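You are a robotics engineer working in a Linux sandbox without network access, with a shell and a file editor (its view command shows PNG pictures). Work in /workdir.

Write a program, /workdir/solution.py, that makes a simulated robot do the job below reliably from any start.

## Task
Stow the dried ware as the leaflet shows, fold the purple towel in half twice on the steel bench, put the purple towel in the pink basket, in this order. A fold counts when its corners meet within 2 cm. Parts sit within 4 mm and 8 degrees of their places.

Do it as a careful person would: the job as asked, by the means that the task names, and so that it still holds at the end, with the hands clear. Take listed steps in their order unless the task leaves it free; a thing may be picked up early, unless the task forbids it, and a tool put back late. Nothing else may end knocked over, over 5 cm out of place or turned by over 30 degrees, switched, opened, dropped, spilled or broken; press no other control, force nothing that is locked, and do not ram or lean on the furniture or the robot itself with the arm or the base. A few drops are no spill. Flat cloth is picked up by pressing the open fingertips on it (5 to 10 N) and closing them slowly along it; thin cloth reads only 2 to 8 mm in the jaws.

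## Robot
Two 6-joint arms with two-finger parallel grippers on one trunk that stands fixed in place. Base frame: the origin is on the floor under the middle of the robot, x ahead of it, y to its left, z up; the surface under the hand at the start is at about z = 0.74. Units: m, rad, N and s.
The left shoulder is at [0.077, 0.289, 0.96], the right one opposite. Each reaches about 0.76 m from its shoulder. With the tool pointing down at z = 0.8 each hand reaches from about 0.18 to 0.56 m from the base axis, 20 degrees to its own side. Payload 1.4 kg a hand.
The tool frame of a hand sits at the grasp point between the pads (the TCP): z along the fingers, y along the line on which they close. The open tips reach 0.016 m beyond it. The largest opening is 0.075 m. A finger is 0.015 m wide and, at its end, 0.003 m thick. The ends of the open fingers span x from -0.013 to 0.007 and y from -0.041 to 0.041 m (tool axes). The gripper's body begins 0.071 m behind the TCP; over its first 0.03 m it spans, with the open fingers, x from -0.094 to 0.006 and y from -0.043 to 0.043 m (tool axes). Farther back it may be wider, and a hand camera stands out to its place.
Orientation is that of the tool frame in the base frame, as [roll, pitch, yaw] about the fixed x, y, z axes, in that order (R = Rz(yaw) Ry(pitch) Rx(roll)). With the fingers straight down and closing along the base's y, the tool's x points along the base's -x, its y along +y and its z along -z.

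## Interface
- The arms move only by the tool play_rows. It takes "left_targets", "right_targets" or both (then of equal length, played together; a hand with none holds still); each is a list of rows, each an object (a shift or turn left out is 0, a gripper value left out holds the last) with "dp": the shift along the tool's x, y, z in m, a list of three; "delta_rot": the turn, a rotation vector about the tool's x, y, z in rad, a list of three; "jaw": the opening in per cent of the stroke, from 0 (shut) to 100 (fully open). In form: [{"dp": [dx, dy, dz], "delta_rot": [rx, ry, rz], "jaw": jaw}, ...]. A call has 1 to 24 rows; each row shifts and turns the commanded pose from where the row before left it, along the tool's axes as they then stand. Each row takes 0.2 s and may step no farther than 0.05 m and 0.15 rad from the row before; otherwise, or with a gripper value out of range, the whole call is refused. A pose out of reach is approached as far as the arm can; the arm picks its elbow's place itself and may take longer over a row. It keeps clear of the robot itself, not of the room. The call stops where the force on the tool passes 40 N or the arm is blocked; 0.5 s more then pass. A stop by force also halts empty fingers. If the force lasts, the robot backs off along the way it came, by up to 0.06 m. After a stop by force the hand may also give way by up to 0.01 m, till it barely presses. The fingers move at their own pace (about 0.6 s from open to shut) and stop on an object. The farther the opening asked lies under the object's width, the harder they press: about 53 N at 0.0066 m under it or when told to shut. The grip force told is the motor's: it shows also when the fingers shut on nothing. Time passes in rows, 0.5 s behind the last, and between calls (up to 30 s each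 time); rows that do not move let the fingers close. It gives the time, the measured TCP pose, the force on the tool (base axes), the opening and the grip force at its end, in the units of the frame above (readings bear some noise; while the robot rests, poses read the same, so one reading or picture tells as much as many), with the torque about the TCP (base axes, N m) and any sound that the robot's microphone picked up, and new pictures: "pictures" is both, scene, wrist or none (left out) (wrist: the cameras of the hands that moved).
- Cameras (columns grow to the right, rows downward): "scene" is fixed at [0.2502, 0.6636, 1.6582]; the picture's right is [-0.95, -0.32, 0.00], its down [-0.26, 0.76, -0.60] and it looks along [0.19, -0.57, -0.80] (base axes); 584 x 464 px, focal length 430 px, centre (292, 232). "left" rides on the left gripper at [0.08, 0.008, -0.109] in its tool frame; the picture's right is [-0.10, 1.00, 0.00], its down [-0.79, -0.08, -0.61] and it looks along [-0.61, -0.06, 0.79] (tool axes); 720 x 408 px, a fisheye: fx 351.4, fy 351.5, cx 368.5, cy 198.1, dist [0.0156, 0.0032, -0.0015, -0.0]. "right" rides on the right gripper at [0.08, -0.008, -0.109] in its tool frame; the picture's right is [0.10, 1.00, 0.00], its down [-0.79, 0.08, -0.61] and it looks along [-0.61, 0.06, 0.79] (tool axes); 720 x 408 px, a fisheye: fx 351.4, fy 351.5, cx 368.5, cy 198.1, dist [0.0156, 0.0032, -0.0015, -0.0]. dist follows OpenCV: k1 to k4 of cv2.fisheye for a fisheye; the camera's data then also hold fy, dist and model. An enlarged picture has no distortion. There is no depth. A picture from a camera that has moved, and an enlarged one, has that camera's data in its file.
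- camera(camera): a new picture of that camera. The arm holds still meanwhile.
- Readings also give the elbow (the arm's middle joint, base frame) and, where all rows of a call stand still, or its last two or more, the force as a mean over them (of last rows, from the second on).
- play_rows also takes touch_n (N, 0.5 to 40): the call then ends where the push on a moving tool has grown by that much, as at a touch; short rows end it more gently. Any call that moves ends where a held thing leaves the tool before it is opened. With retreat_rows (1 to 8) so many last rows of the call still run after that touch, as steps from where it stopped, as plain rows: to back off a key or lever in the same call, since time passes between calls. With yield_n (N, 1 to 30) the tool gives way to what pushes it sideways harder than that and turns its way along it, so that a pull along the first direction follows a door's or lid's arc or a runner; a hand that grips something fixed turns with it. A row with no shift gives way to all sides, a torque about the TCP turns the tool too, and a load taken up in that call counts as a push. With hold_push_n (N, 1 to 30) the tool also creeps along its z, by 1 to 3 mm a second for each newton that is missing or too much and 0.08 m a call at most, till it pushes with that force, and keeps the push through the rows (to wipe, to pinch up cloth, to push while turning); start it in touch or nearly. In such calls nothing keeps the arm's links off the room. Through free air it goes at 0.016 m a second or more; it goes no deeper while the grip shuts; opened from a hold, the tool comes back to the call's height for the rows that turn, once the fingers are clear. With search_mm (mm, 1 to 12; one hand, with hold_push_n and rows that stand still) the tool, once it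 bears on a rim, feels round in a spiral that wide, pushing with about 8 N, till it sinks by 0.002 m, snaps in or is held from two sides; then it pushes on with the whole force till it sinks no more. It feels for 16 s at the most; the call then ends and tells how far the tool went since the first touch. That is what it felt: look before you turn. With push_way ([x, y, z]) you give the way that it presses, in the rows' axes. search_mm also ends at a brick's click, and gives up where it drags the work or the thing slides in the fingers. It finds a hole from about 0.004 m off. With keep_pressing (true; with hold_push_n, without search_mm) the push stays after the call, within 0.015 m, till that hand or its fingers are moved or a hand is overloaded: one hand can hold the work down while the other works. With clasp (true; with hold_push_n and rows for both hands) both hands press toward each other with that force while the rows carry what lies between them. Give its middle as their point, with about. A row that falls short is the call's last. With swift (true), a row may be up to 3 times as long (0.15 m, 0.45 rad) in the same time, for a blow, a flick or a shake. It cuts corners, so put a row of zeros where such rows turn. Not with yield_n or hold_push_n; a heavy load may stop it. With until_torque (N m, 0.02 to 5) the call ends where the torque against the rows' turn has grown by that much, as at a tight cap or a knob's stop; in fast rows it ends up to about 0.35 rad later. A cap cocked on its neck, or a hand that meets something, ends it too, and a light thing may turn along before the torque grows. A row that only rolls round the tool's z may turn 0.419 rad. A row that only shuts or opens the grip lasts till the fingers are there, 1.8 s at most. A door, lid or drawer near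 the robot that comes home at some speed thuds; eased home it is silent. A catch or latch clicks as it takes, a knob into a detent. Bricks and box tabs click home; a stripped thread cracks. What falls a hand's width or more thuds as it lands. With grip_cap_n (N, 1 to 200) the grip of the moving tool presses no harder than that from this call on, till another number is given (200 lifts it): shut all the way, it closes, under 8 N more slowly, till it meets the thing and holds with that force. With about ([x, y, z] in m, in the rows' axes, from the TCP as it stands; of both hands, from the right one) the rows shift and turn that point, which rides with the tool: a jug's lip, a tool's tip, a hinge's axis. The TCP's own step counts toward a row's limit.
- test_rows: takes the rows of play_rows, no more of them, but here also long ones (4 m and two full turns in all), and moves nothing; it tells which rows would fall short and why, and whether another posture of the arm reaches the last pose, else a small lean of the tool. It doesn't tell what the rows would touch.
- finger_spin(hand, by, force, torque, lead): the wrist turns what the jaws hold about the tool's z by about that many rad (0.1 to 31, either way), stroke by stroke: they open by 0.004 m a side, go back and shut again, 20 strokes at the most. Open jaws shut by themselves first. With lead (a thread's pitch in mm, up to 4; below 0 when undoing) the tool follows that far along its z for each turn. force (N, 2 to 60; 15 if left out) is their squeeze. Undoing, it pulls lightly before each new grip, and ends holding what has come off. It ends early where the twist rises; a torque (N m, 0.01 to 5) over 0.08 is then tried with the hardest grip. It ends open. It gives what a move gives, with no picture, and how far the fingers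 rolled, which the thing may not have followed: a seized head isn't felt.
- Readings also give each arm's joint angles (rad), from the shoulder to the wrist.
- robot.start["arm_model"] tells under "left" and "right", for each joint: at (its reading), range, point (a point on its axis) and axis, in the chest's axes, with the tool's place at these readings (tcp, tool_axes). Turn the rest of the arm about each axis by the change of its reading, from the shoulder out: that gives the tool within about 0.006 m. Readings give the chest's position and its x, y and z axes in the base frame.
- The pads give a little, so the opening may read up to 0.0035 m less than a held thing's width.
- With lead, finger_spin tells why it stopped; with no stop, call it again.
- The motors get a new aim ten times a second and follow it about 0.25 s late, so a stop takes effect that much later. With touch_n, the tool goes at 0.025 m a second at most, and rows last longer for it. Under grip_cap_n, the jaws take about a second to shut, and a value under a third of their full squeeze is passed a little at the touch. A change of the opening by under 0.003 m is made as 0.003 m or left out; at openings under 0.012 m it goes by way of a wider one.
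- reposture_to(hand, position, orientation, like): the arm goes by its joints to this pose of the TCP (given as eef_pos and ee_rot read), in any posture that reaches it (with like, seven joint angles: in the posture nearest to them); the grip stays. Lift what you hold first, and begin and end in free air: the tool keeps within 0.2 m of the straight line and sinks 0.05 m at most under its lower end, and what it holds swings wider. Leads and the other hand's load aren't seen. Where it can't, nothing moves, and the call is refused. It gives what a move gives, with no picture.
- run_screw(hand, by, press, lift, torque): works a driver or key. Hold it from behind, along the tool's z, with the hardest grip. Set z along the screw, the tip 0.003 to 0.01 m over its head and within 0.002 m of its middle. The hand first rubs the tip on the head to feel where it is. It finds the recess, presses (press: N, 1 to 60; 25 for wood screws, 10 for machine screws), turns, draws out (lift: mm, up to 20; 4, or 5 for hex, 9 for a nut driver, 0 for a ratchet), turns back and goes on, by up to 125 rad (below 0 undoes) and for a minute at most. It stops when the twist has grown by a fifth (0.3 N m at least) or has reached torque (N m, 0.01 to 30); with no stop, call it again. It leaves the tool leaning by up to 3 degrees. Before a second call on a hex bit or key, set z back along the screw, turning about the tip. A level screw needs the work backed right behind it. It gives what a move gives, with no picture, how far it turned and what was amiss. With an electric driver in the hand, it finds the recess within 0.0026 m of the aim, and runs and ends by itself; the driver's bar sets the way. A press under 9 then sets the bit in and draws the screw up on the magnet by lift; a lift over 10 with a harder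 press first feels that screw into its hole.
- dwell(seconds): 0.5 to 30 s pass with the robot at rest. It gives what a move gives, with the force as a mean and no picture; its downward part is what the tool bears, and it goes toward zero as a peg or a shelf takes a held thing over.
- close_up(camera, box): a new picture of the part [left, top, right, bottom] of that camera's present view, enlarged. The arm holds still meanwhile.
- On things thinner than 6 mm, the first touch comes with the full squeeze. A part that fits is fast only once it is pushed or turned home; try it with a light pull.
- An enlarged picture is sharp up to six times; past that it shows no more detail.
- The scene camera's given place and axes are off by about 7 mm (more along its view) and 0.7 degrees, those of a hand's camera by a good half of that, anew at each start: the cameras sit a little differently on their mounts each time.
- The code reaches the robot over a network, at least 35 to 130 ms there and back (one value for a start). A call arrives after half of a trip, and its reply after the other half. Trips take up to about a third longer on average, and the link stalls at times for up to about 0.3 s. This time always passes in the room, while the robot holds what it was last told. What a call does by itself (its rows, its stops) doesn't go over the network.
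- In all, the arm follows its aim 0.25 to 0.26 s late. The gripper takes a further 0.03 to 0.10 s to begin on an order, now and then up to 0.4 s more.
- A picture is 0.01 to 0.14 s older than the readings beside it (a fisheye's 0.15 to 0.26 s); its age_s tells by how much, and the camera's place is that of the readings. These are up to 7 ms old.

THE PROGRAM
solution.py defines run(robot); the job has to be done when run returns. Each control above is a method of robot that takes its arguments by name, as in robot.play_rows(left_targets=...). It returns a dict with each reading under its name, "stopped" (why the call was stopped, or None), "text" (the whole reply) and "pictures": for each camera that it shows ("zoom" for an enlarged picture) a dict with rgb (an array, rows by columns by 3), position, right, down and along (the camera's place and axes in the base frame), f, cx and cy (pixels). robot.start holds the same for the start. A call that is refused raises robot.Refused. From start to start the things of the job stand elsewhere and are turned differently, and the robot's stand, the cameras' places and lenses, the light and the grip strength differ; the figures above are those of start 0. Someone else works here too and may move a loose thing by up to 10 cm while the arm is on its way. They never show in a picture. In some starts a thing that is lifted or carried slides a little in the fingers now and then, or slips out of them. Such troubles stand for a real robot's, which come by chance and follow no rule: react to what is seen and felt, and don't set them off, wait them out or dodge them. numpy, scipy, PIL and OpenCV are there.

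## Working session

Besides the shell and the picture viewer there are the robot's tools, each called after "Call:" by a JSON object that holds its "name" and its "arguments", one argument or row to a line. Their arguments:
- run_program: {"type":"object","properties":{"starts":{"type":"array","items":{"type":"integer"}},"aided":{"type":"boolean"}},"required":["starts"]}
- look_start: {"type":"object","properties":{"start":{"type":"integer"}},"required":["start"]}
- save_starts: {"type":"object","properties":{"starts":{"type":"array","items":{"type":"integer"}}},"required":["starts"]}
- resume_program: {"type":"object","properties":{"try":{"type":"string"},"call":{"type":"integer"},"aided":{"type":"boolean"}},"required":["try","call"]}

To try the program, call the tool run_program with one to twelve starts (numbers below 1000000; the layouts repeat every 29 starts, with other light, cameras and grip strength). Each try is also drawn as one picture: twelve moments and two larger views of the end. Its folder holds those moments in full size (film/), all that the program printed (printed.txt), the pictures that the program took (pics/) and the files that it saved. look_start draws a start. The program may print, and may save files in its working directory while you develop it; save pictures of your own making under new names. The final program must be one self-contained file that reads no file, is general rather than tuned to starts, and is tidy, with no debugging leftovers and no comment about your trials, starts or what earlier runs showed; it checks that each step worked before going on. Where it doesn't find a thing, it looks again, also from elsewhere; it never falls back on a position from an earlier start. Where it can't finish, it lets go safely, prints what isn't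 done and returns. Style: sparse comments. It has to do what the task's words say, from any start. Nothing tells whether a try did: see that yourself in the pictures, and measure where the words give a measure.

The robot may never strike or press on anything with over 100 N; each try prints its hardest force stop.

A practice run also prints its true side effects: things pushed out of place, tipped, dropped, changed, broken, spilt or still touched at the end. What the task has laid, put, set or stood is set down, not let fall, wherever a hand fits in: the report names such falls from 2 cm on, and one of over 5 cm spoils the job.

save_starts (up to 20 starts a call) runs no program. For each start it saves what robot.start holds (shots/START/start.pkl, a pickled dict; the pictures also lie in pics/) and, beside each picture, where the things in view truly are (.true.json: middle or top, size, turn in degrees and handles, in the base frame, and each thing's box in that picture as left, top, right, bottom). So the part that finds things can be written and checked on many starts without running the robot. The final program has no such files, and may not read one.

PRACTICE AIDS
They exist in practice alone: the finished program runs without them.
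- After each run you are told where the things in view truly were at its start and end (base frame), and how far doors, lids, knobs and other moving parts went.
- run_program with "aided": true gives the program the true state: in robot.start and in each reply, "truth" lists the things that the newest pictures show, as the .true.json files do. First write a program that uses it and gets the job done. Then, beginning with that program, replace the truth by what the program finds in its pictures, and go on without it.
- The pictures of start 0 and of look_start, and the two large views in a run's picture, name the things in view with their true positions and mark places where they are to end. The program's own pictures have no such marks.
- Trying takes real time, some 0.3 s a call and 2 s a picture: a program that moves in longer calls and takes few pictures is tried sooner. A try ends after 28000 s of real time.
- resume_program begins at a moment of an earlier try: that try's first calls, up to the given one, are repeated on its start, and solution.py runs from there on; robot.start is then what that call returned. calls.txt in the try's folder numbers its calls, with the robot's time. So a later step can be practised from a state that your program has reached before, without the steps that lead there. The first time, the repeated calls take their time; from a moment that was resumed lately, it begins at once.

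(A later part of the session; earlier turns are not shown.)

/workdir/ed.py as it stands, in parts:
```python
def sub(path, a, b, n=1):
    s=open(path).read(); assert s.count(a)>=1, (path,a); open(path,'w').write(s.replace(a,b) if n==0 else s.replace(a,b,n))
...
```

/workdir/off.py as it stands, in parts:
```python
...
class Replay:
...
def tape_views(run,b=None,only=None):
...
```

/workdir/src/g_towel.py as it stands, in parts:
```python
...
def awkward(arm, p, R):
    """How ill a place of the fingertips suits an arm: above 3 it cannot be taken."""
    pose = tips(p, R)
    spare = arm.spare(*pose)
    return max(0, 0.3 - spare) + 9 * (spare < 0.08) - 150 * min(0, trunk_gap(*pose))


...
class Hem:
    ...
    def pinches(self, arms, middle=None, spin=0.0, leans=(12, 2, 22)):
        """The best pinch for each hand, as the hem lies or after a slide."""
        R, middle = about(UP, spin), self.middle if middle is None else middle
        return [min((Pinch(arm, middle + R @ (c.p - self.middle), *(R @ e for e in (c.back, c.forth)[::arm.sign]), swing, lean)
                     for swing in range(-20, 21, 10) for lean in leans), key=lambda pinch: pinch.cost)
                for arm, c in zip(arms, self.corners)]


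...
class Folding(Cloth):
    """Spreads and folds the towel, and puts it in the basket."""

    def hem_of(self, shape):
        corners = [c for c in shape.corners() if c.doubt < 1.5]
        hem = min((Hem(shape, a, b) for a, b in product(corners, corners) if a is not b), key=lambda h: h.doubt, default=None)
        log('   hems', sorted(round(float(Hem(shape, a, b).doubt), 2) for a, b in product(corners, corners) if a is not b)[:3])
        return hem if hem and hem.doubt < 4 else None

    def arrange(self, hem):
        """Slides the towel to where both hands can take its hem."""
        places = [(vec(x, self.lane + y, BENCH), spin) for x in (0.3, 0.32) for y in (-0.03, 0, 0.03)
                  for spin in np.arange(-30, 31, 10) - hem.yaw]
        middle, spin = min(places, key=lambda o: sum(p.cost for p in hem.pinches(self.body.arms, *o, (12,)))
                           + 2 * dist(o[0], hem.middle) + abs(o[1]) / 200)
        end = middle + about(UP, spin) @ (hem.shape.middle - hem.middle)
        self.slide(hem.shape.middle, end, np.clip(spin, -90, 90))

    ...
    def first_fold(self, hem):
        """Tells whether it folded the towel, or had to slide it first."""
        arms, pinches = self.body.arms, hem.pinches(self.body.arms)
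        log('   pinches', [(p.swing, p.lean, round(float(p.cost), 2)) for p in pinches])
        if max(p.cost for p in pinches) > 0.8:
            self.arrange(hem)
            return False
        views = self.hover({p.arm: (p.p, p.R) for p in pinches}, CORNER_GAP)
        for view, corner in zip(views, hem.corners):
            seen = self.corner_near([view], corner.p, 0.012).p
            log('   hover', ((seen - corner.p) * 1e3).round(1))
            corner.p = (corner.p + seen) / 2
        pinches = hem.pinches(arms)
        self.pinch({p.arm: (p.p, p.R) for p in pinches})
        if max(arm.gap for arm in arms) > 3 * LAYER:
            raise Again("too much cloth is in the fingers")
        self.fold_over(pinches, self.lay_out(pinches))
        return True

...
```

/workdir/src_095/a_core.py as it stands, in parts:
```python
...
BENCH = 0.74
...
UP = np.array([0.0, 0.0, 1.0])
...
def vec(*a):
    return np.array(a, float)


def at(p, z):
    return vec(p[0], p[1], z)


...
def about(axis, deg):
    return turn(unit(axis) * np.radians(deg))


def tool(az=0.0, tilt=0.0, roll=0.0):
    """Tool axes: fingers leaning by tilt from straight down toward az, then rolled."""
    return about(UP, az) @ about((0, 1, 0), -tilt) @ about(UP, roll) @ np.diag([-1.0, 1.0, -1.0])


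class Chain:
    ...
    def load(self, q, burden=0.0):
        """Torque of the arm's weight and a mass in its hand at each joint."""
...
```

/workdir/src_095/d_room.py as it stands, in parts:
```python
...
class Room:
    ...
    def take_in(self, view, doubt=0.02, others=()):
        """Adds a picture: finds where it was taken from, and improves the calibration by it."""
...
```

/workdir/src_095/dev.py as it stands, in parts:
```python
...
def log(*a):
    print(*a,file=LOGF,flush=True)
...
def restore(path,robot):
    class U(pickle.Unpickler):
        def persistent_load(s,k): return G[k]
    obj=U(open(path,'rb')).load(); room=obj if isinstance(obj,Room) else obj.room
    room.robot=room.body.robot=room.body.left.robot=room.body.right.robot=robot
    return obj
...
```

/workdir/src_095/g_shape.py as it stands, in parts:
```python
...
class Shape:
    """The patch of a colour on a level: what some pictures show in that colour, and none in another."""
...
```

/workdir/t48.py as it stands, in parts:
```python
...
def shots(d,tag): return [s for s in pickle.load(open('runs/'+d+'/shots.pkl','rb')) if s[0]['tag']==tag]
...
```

```bash
cd /workdir && python3 - <<'E'
from ed import *
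p='src/g_towel.py'
sub(p,'''        """Slides the towel to where both hands can take its hem."""
        places = [(vec(x, self.lane + y, BENCH), spin) for x in (0.3, 0.32) for y in (-0.03, 0, 0.03)
''','''        """Slides the towel to where both hands can take its hem. Trailing behind, the hem's corners lose their creases."""
        near, self.creased = np.clip(hem.middle[0] + 0.05 * self.creased, 0.3, 0.3 + 0.05 * self.creased), False
        places = [(vec(near + x, self.lane + y, BENCH), spin) for x in (0, 0.02) for y in (-0.03, 0, 0.03)
''')
sub(p,"        if max(p.cost for p in pinches) > 0.8:","        if self.creased or max(p.cost for p in pinches) > 0.8:")
sub(p,'''    """Spreads and folds the towel, and puts it in the basket."""
''','''    """Spreads and folds the towel, and puts it in the basket."""

    creased = True
''')
E
for f in runs/090_start*/log.txt runs/088_start*/log.txt; do echo "$(echo $f | cut -c15-17) $(grep -A8 'checkpoint room3' $f | grep -m1 ' see' | cut -c13-60) $(awk '/checkpoint room3/{f=1} /pinched/{if(f)exit} f&&/^slide/{print}' $f | cut -c1-110 | tr '\n' ';')"; done
cat > t124.py <<'E'
from off import *
for run in sys.argv[1:]:
    r=Replay(run); room=restore(f'/workdir/runs/{run}/room3.ck',r); b=room.body
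    S=pickle.load(open(f'runs/{run}/shots.pkl','rb')); k=int([l for l in open(f'runs/{run}/log.txt') if 'checkpoint room3' in l][0].split()[-1])
    idx=[i for i,c in enumerate(r.calls) if c[0]=='camera' and i>=k][:2]
    _,V=tape_views(run,b,lambda i:i in idx); V=[room.take_in(v) for v in V]
    F=Folding(room); sh=Shape(V,F.last_seen); hem=F.hem_of(sh)
    def slide(start,end,spin):
        start,end=at(start,BENCH+.003),at(end,BENCH+.003)
        c=min(((awkward(arm,start,tool(f,l))+awkward(arm,end,tool(f+spin,l))+l/100,arm.side,f,l) for arm in b.arms for f in range(-135,136,15) for l in (0,12,24)),key=lambda w:w[0])
        m=end+about(UP,spin)@(hem.middle-start); m[2]=BENCH
        print(run,'stand',room.stand.p[:2].round(3),'hem',hem.middle[:2].round(3),round(hem.yaw),'slide',start[:2].round(3),(end-start)[:2].round(3),round(spin),c,'pinch',[(p.swing,p.lean,round(float(p.cost),2)) for p in hem.pinches(b.arms,m,spin)],flush=True)
    F.slide=slide; F.arrange(hem)
E
(python3 t124.py 090_start195 088_start175 090_start199 090_start189 > /tmp/a1 2>&1 & python3 t124.py 088_start169 088_start173 090_start196 090_start192 > /tmp/a2 2>&1; wait); cat /tmp/a1 /tmp/a2
```

```text
182 62 -125 1 | 334 -30 1 | 225 6 2 | 267 -242 5 ope slide [ 0.2878 -0.1081  0.743 ] [0.34   0.0164 0.743 ] 0.2784983653215818 0.0 left -135 0;
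189 66 -126 1 | 338 -30 1 | 229 6 2 | 271 -242 5 ope slide [ 0.2917 -0.1084  0.743 ] [0.3403 0.0161 0.743 ] 0.12946387547322047 0.0 left -135 0;
191 55 -129 1 | 327 -34 1 | 218 2 2 | 260 -246 5 ope slide [ 0.2796 -0.1105  0.743 ] [0.3397 0.0131 0.743 ] 0.4554457707348547 0.0 left -120 0;
192 71 -227 1 | 343 -132 1 | 234 -96 2 | 276 -344 5  slide [ 0.2957 -0.2083  0.743 ] [ 0.3411 -0.0913  0.743 ] -9.513224460858595 0.0 right -60 0;
193 51 -129 1 | 323 -34 1 | 214 2 2 | 256 -246 5 ope slide [ 0.2753 -0.1095  0.743 ] [0.3401 0.0138 0.743 ] 0.6977172283531559 0.0 left -105 0;
194 64 -230 1 | 336 -134 1 | 227 -98 2 | 269 -346 5  slide [ 0.2887 -0.2103  0.743 ] [ 0.341  -0.0936  0.743 ] -9.509935456795631 0.0 right -45 0;
195 18 -172 1 | 390 -76 1 | 281 -40 2 | 323 -288 5 o 
196 63 -228 1 | 335 -132 1 | 226 -96 2 | 268 -344 5  slide [ 0.287  -0.2089  0.743 ] [ 0.3417 -0.0921  0.743 ] -9.817905208920678 0.0 right -60 0;
197 59 -181 1 | 331 -86 1 | 222 -50 2 | 264 -298 5 o slide [ 0.283  -0.1601  0.743 ] [ 0.34   -0.0371  0.743 ] 0.8718432717422502 0.0 left 30 0;
198 19 -127 1 | 391 -31 1 | 282 5 2 | 324 -243 5 ope 
199 19 -175 1 | 391 -79 1 | 282 -44 2 | 324 -292 5 o 
200 08 -183 1 | 380 -87 1 | 271 -51 2 | 313 -299 5 o 
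167 64 -226 1 | 336 -130 1 | 227 -94 2 | 269 -342 5  slide [ 0.2882 -0.208   0.743 ] [ 0.3416 -0.0908  0.743 ] -9.568553822213147 0.0 right -60 0;
168 59 -181 1 | 331 -85 1 | 222 -49 2 | 264 -297 5 o slide [ 0.2826 -0.1595  0.743 ] [ 0.341  -0.0439  0.743 ] -9.258616681203591 0.0 left 30 0;
169 20 -128 1 | 392 -32 1 | 283 4 2 | 325 -244 5 ope 
170 20 -176 1 | 392 -80 1 | 283 -44 2 | 325 -292 5 o 
171 08 -183 1 | 380 -87 1 | 271 -51 2 | 313 -299 5 o 
172 20 -171 1 | 392 -75 1 | 283 -40 2 | 325 -288 5 o 
173 17 -126 1 | 389 -30 1 | 280 5 2 | 322 -243 5 ope 
174 59 -176 1 | 331 -80 1 | 222 -44 2 | 264 -292 5 o slide [ 0.2833 -0.1559  0.743 ] [ 0.34   -0.0323  0.743 ] 0.6960668543503346 0.0 right -60 0;
175 02 -124 1 | 374 -28 1 | 265 7 2 | 307 -241 5 ope 
176 74 -126 1 | 346 -30 1 | 237 6 2 | 279 -242 5 ope slide [ 0.2995 -0.1078  0.743 ] [0.3404 0.0169 0.743 ] 0.2020995519902158 0.0 left -135 0;
177 18 -129 1 | 390 -33 1 | 281 3 2 | 323 -245 5 ope 
178 62 -221 1 | 334 -125 1 | 225 -89 2 | 267 -337 5  slide [ 0.2889 -0.2043  0.743 ] [ 0.3418 -0.0867  0.743 ] -10.301413803813887 0.0 right -60 0;
090_start195 stand [ 0.648 -0.   ] hem [ 0.303 -0.166] 10 slide [ 0.343 -0.155] [0.049 0.117] -10 (np.float64(0.0), 'right', -45, 0) pinch [(0, 12, 0.0), (0, 12, 0.0)]
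088_start175 stand [0.632 0.047] hem [ 0.288 -0.118] 10 slide [ 0.328 -0.107] [0.05  0.124] 0 (np.float64(0.0), 'left', -135, 0) pinch [(0, 12, 0.0), (0, 12, 0.0)]
090_start199 stand [ 0.649 -0.004] hem [ 0.304 -0.168] 10 slide [ 0.345 -0.157] [0.046 0.124] 0 (np.float64(0.0), 'right', -60, 0) pinch [(0, 12, 0.0), (0, 12, 0.02)]
090_start189 stand [0.596 0.046] hem [ 0.251 -0.119] 10 slide [ 0.292 -0.108] [0.05  0.124] 0 (np.float64(0.0), 'left', -135, 0) pinch [(0, 12, 0.0), (0, 12, 0.0)]
088_start169 stand [0.65  0.043] hem [ 0.304 -0.119] 9 slide [ 0.345 -0.108] [0.046 0.124] 1 (np.float64(0.0), 'left', 45, 0) pinch [(0, 12, 0.0), (0, 12, 0.0)]
088_start173 stand [0.647 0.045] hem [ 0.302 -0.119] 10 slide [ 0.342 -0.108] [0.048 0.124] 0 (np.float64(0.0), 'left', -135, 0) pinch [(0, 12, 0.0), (0, 12, 0.0)]
090_start196 stand [ 0.593 -0.056] hem [ 0.246 -0.219] 10 slide [ 0.287 -0.209] [0.055 0.117] -10 (np.float64(0.0), 'right', -60, 0) pinch [(0, 12, 0.0), (0, 12, 0.0)]
090_start192 stand [ 0.601 -0.056] hem [ 0.256 -0.219] 10 slide [ 0.296 -0.208] [0.051 0.117] -10 (np.float64(0.0), 'right', -60, 0) pinch [(0, 12, 0.0), (0, 12, 0.0)]
```

```bash
cd /workdir && ls && diff -r src src_095; cmp solution.py final_095.py && echo same
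```

```text
__pycache__
basin_cases.pkl
basin_views.pkl
cal1.py
cal2.py
cal3.py
cal4.py
cals.pkl
crop.py
e.py
e1.py
e10.py
e11.py
e12.py
e13.py
e14.py
e2.py
e3.py
e4.py
e5.py
e5lib.py
e6.py
e6_R2.py
e7.py
e8.py
e9.py
ed.py
fin.py
final_083.py
final_089.py
final_091.py
final_094.py
final_095.py
kin.py
l2.sh
l3.sh
l4.sh
lad.py
ladle.npy
ladle_views.pkl
last.sh
lv.py
m6.sh
mk.sh
mkroom.py
mont.py
off.py
old_f_ladles_085.py
old_f_ladles_087.py
old_g_towel.py
old_g_towel_066.py
old_g_towel_068.py
old_g_towel_074.py
old_g_towel_082.py
old_g_towel_087.py
old_g_towel_R1.py
old_g_towel_arch.py
old_g_towel_arch2.py
old_g_towel_hook.py
oor.pkl
pics
runs
score.py
shots
solution.py
src
src_088
src_090
src_091
src_094
src_095
start0
strip.py
t1.py
t10.py
t100.py
t101.py
t102.py
t103.py
t104.py
t105.py
t106.py
t11.py
t110.py
t111.py
t112.py
t113.py
t114.py
t115.py
t116.py
t117.py
t118.py
t119.py
t11b.py
t12.py
t120.py
t121.py
t122.py
t123.py
t124.py
t13.py
t14.py
t15.py
t16.py
t17.py
t18.py
t19.py
t2.py
t2.sh
t20.py
t21.py
t22.py
t23.py
t24.py
t25.py
t26.py
t27.py
t28.py
t29.py
t3.py
t3.sh
t30.py
t31.py
t32.py
t33.py
t34.py
t35.py
t36.py
t37.py
t38.py
t39.py
t4.py
t40.py
t41.py
t42.py
t43.py
t44.py
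t45.py
t46.py
t47.py
t48.py
t49.py
t5.py
t50.py
t51.py
t52.py
t53.py
t54.py
t55.py
t56.py
t57.py
t58.py
t59.py
t6.py
t60.py
t61.py
t62.py
t63.py
t64.py
t65.py
t66.py
t67.py
t68.py
t69.py
t7.py
t70.py
t71.py
t72.py
t73.py
t74.py
t75.py
t76.py
t77.py
t78.py
t79.py
t8.py
t80.py
t81.py
t82.py
t83.py
t84.py
t85.py
t86.py
t87.py
t88.py
t89.py
t9.py
t90.py
t91.py
t92.py
t93.py
t94.py
t95.py
t96.py
t97.py
t98.py
t99.py
tl.sh
tune.py
v
v009_0.pkl
v009_1.pkl
v009_21.pkl
v009_3.pkl
var
diff -r src/g_towel.py src_095/g_towel.py
266,267d265
<     creased = True
< 
275,277c273,274
<         """Slides the towel to where both hands can take its hem. Trailing behind, the hem's corners lose their creases."""
<         near, self.creased = np.clip(hem.middle[0] + 0.05 * self.creased, 0.3, 0.3 + 0.05 * self.creased), False
<         places = [(vec(near + x, self.lane + y, BENCH), spin) for x in (0, 0.02) for y in (-0.03, 0, 0.03)
---
>         """Slides the towel to where both hands can take its hem."""
>         places = [(vec(x, self.lane + y, BENCH), spin) for x in (0.3, 0.32) for y in (-0.03, 0, 0.03)
324c321
<         if self.creased or max(p.cost for p in pinches) > 0.8:
---
>         if max(p.cost for p in pinches) > 0.8:
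same
```

```bash
cd /workdir && sed -n 255,400p src/g_towel.py; cat strip.py | head -50
```

```text
            if dist(goal, arm.p) > 0.0015:
                self.body.go(arm, arm.goal()[0] + at(goal - arm.p, 0), tool(facing + spin, lean), step=0.008, angle=0.06, rest=2, **options)
            log('   slid', ((arm.p - goal) * 1e3).round(1)[:2])
        self.body.shift(arm, 0.07 * UP, step=0.015)
        self.body.anchor([arm])
        self.last_seen = end


class Folding(Cloth):
    """Spreads and folds the towel, and puts it in the basket."""

    creased = True

    def hem_of(self, shape):
        corners = [c for c in shape.corners() if c.doubt < 1.5]
        hem = min((Hem(shape, a, b) for a, b in product(corners, corners) if a is not b), key=lambda h: h.doubt, default=None)
        log('   hems', sorted(round(float(Hem(shape, a, b).doubt), 2) for a, b in product(corners, corners) if a is not b)[:3])
        return hem if hem and hem.doubt < 4 else None

    def arrange(self, hem):
        """Slides the towel to where both hands can take its hem. Trailing behind, the hem's corners lose their creases."""
        near, self.creased = np.clip(hem.middle[0] + 0.05 * self.creased, 0.3, 0.3 + 0.05 * self.creased), False
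        places = [(vec(near + x, self.lane + y, BENCH), spin) for x in (0, 0.02) for y in (-0.03, 0, 0.03)
                  for spin in np.arange(-30, 31, 10) - hem.yaw]
        middle, spin = min(places, key=lambda o: sum(p.cost for p in hem.pinches(self.body.arms, *o, (12,)))
                           + 2 * dist(o[0], hem.middle) + abs(o[1]) / 200)
        end = middle + about(UP, spin) @ (hem.shape.middle - hem.middle)
        self.slide(hem.shape.middle, end, np.clip(spin, -90, 90))

    def lay_half(self, pinches, aside=0.0, step=0.02):
        """Hangs the towel free, and lays its lower half down."""
        tops = {p.arm: p.hung(vec(self.far, self.lane + aside, BENCH + HANG)) for p in pinches}
        self.carry({arm: [(top - 0.04 * AHEAD, R), (top, R)] for arm, (top, R) in tops.items()}, step=0.025, rest=5)
        self.carry({arm: [(at(top, BENCH + 0.006) + vec(-(0.252 + 0.005 * (arm.sign > 0)) * np.sin(t), 0, 0.25 * np.cos(t)), R)
                          for t in np.radians([8, 22, 36, 50, 64])] for arm, (top, R) in tops.items()}, step=step, rest=3)

    def lay_out(self, pinches):
        """Lifts the towel by its hem and lays half of it down, its left edge over the rim; gives the two corners that lie."""
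        tops, flat = [p.hung(vec(self.far, self.lane, BENCH + HANG)) for p in pinches], True
        self.carry({p.arm: [(p.p + 0.01 * UP, p.R), (p.p + 0.03 * UP, p.R)] for p in pinches}, step=0.01)
        self.body.anchor(self.body.arms)
        self.carry({p.arm: [(p.p + vec(0.03, 0, 0.07), p.R), (at((p.p + top) / 2, 0.93), blend((top, p.R), (top, R), 0.5)[1])]
                    for p, (top, R) in zip(pinches, tops)}, step=0.025, rest=0)
        for attempt in range(8):
            if not flat:
                # A corner that has caught on the rim keeps its crease till it has lain flat, beside the rim or beyond it.
                self.lay_half(pinches, (0.026, -0.028)[attempt % 2])
            self.lay_half(pinches, step=0.02 if flat else 0.045)
            views, middle = [self.room.snap(arm) for arm in self.body.arms], vec(self.far - 0.06, self.lane, BENCH)
            flat, short = False, 0.0
            with suppress(Again):
                right = self.corner_near(views[::-1], middle - WIDTH / 2 * ASIDE, 0.06)
                short = self.rim + OVER - WIDTH - right.p[1]
                log('   far', right.p, round(right.doubt, 2), 'short %.0f' % (short * 1e3))
                rel('far', vec(0, self.rim, 0), self, AHEAD, ASIDE, 'AB')
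                left = self.sighted(views, right.p + WIDTH * ASIDE)
                log('   REL seen', ((np.array([right.p, left]) - (0, self.rim, BENCH)) * 1e3).round().ravel(), 'len %.0f' % (1e3 * dist(left, right.p)))
                flat = right.doubt < 1.3 and abs(dist(left, right.p) - WIDTH) < 0.009
            if flat:
                short = max(short, self.rim + OVER - 0.0022 - left[1])
                if -0.006 < short < 0.0035 or abs(short) < 0.0025 + 0.001 * attempt:
                    return at(left, BENCH), at(right.p, BENCH)
            self.lane += (0.8 if attempt == 0 else 0.6) * short
        raise Again("the towel does not lie flat")

    def first_fold(self, hem):
        """Tells whether it folded the towel, or had to slide it first."""
        arms, pinches = self.body.arms, hem.pinches(self.body.arms)
        log('   pinches', [(p.swing, p.lean, round(float(p.cost), 2)) for p in pinches])
        if self.creased or max(p.cost for p in pinches) > 0.8:
            self.arrange(hem)
            return False
        views = self.hover({p.arm: (p.p, p.R) for p in pinches}, CORNER_GAP)
        for view, corner in zip(views, hem.corners):
            seen = self.corner_near([view], corner.p, 0.012).p
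            log('   hover', ((seen - corner.p) * 1e3).round(1))
            corner.p = (corner.p + seen) / 2
        pinches = hem.pinches(arms)
        self.pinch({p.arm: (p.p, p.R) for p in pinches})
        if max(arm.gap for arm in arms) > 3 * LAYER:
            raise Again("too much cloth is in the fingers")
        self.fold_over(pinches, self.lay_out(pinches))
        return True

    def fold_over(self, pinches, ends):
        """Lays the hem on the two corners that lie; the left one lies higher, on the rim."""
        arms, side = self.body.arms, unit(ends[0] - ends[1])
        way, paths = np.cross(side, UP), {}
        for p, end, height, short in zip(pinches, ends, (0.023, 0.014), (0.018, 0.01)):
            end = at(end, BENCH + height) - (p.depth + short) * way + (0.004 - p.margin * p.arm.sign) * side
            paths[p.arm] = [(end + x * way + z * UP, about(side, -tilt) @ p.arm.R) for x, z, tilt in ARC]
        self.carry(paths)
        # The inner fingers pin the cloth while the hem unfolds.
        options = self.press({arm: (path[-1][0] - 0.012 * UP, path[-1][1]) for arm, path in paths.items()}, 0.002, 4)
        tlog('  pressed', self.body.reply, self.room)
        self.body.grip(arms, 0.045, 10, 0.021 * way, **options)
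        self.body.play({arm: [{}] * 2 for arm in arms}, **options)
        tlog('  opened', self.body.reply, self.room)
        self.body.move({arm: [(arm.goal()[0] + 0.05 * UP, None)] for arm in arms}, step=0.01)
        self.body.anchor(arms)
        self.last_seen = (ends[0] + ends[1]) / 2 - SIDE / 4 * way

    def edges(self, view, *xs):
        """Where the towel's far edge crosses the rim, and how far its left end stands out at some places; by a picture
        from over the rim, where height does not mislead."""
        shape = Shape([view], vec(xs[0], self.rim, BENCH), z=BENCH + 0.016)
        keep('edge', self, [view], shape)
        outline = shape.outline[shape.sure]
        strips = [outline[abs(outline[:, 0] - x) < 0.01, 1] for x in xs]
        if not all(map(len, strips)):
            raise Again("the towel's end is not seen")
        rel('true', vec(0, self.rim, 0), self, AHEAD, ASIDE, 'ABCD'); trayerr(self)
        out = [y[y > y.max() - 0.006].mean() for y in strips]
        log('   REL edge', ((np.array(out) - self.rim) * 1e3).round(1), (np.array(xs) * 1e3).round())
        return outline[abs(outline[:, 1] - self.rim) < 0.003, 0].max(initial=0), *out

    def clampable(self, shape, layers):
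        """The left end's far corner, its edge where it is clamped, and its skew, if it stands out over the rim by the right
        amount; else slides it so."""
        arm, (_, axes, _), (inset, (least, most), _) = self.body.left, shape.box(), CLAMPS[layers]
        skew = wrap(2 * bearing(axes[:, 0]) - 180) / 2 * (layers == 2)
        x = shape.outline[shape.outline[:, 1] > shape.outline[:, 1].max() - 0.06, 0].max()
        if abs(skew) > 30 or abs(shape.outline[:, 1].max() - self.rim) > 0.12:
            raise GiveUp("the folded towel is out of place")
        self.travel(arm, vec(x - 0.085, self.rim + 0.008, 0.9), tool(), jaw=OPEN, rest=3)
        view = self.room.snap(arm)
        self.room.refit([view], self.tray, (16, 10, 6, 3))
        _, corner, edge = self.edges(self.room.take_in(view), x - 0.02, x - inset)
        if least < edge - self.rim < most and abs(skew) < 6:
            return vec(x, corner, BENCH), edge, skew
        short, pivot = self.rim + (least + most) / 2 - edge, vec(x - inset, edge, BENCH)
        # The cloth lags behind the fingers.
        short = 1.25 * short if short < 0 else short + 0.001 * layers
        self.slide(shape.middle, pivot + short * ASIDE + about(UP, -skew) @ (shape.middle - pivot), -skew)

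    def second_fold(self, corner, edge, skew):
        """The left hand hangs the strip by its left end, lays the other end over the rim, and folds it back."""
        arm, held = self.body.left, self.clamp(corner, edge, 2, skew)
        here, reach = vec(held[0], self.rim, BENCH), edge - held[1] - 0.201
        path = lambda origin, *stages: {arm: [(origin + vec(0, y, z), rolled(roll)) for y, z, roll in stages]}
        self.carry(path(here, (-0.005, 0.05, 50), (-0.03, 0.15, 40)), rest=0)
        for _ in range(4):
            self.carry(path(here, (-0.03, HANG, 30)), rest=0)
            self.carry(path(here, (0.085, HANG, 30)), step=0.015, rest=6)
            rel('hung', here, self, AHEAD, ASIDE, 'ABCD')
            self.carry(path(here, (0.05, 0.255, 28), (-0.015, 0.225, 26), (-0.075, 0.19, 24), (-0.125, 0.14, 22), (reach, 0.1, 20)),
"builds the tidy solution from src/"
import glob,re,ast,sys
DEBUG=('log','tlog','keep','rel','trayerr','state','own')
src=''.join(open(f).read() for f in sorted(glob.glob('src/[a-h]_*.py')))
def dbg(n):
    if isinstance(n,ast.Expr) and isinstance(n.value,ast.Call) and getattr(n.value.func,'id','') in DEBUG: return True
    if isinstance(n,ast.If) and not n.orelse and all(map(dbg,n.body)): return True
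    if isinstance(n,ast.Assign) and ast.unparse(n)=='self.views = views': return True
tree=ast.parse(src); drop=set(); keep=set()
for n in ast.walk(tree):
    if isinstance(n,ast.stmt) and dbg(n): drop|=set(range(n.lineno,n.end_lineno+1))
out='\n'.join(l for i,l in enumerate(src.split('\n'),1) if i not in drop)
out=out.replace('except Again as why:\n','except Again:\n')
class T(ast.NodeTransformer):
    def visit(s,n):
        if isinstance(n,ast.stmt) and dbg(n): return None
        if isinstance(n,ast.ExceptHandler) and getattr(n.type,'id','')=='Again' and n.name=='why': n.name=None
        return s.generic_visit(n)
assert ast.dump(T().visit(tree))==ast.dump(ast.parse(out))
out=re.sub(r'\n{4,}','\n\n\n',out)
open(sys.argv[1] if len(sys.argv)>1 else 'solution.py','w').write(out)
import builtins
t=ast.parse(out); names={n.id for n in ast.walk(t) if isinstance(n,ast.Name) and isinstance(n.ctx,ast.Load)}
defs={n.id for n in ast.walk(t) if isinstance(n,ast.Name) and not isinstance(n.ctx,ast.Load)}|{n.name for n in ast.walk(t) if isinstance(n,(ast.FunctionDef,ast.ClassDef,ast.ExceptHandler))}|{n.arg for n in ast.walk(t) if isinstance(n,ast.arg)}|{a.asname or a.name for n in ast.walk(t) if isinstance(n,(ast.Import,ast.ImportFrom)) for a in n.names}
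attrs={n.attr for n in ast.walk(t) if isinstance(n,ast.Attribute) and isinstance(n.ctx,ast.Load)}
print('undefined',names-defs-set(dir(builtins)),'unused',{d for d in defs-names-attrs if d and not d.startswith('_')},len(out.split('\n')),'lines, longest',max(map(len,out.split('\n'))))
import symtable
top=symtable.symtable(out,'s','exec'); G={s.get_name() for s in top.get_symbols() if s.is_assigned() or s.is_imported() or s.is_namespace()}|set(dir(builtins))
def walk(t):
    for s in t.get_symbols():
        if s.is_global() and s.is_referenced() and s.get_name() not in G: print('UNDEFINED',t.get_name(),s.get_name())

    for c in t.get_children(): walk(c)
walk(top)
```

```bash
cd /workdir && python3 strip.py && python3 -c "import solution" && cp solution.py final_096.py && cp -r src src_096 && diff final_095.py solution.py
```

```text
undefined set() unused set() 2507 lines, longest 140
2231a2232,2233
>     creased = True
> 
2238,2239c2240,2242
<         """Slides the towel to where both hands can take its hem."""
<         places = [(vec(x, self.lane + y, BENCH), spin) for x in (0.3, 0.32) for y in (-0.03, 0, 0.03)
---
>         """Slides the towel to where both hands can take its hem. Trailing behind, the hem's corners lose their creases."""
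>         near, self.creased = np.clip(hem.middle[0] + 0.05 * self.creased, 0.3, 0.3 + 0.05 * self.creased), False
>         places = [(vec(near + x, self.lane + y, BENCH), spin) for x in (0, 0.02) for y in (-0.03, 0, 0.03)
2282c2285
<         if max(p.cost for p in pinches) > 0.8:
---
>         if self.creased or max(p.cost for p in pinches) > 0.8:
```

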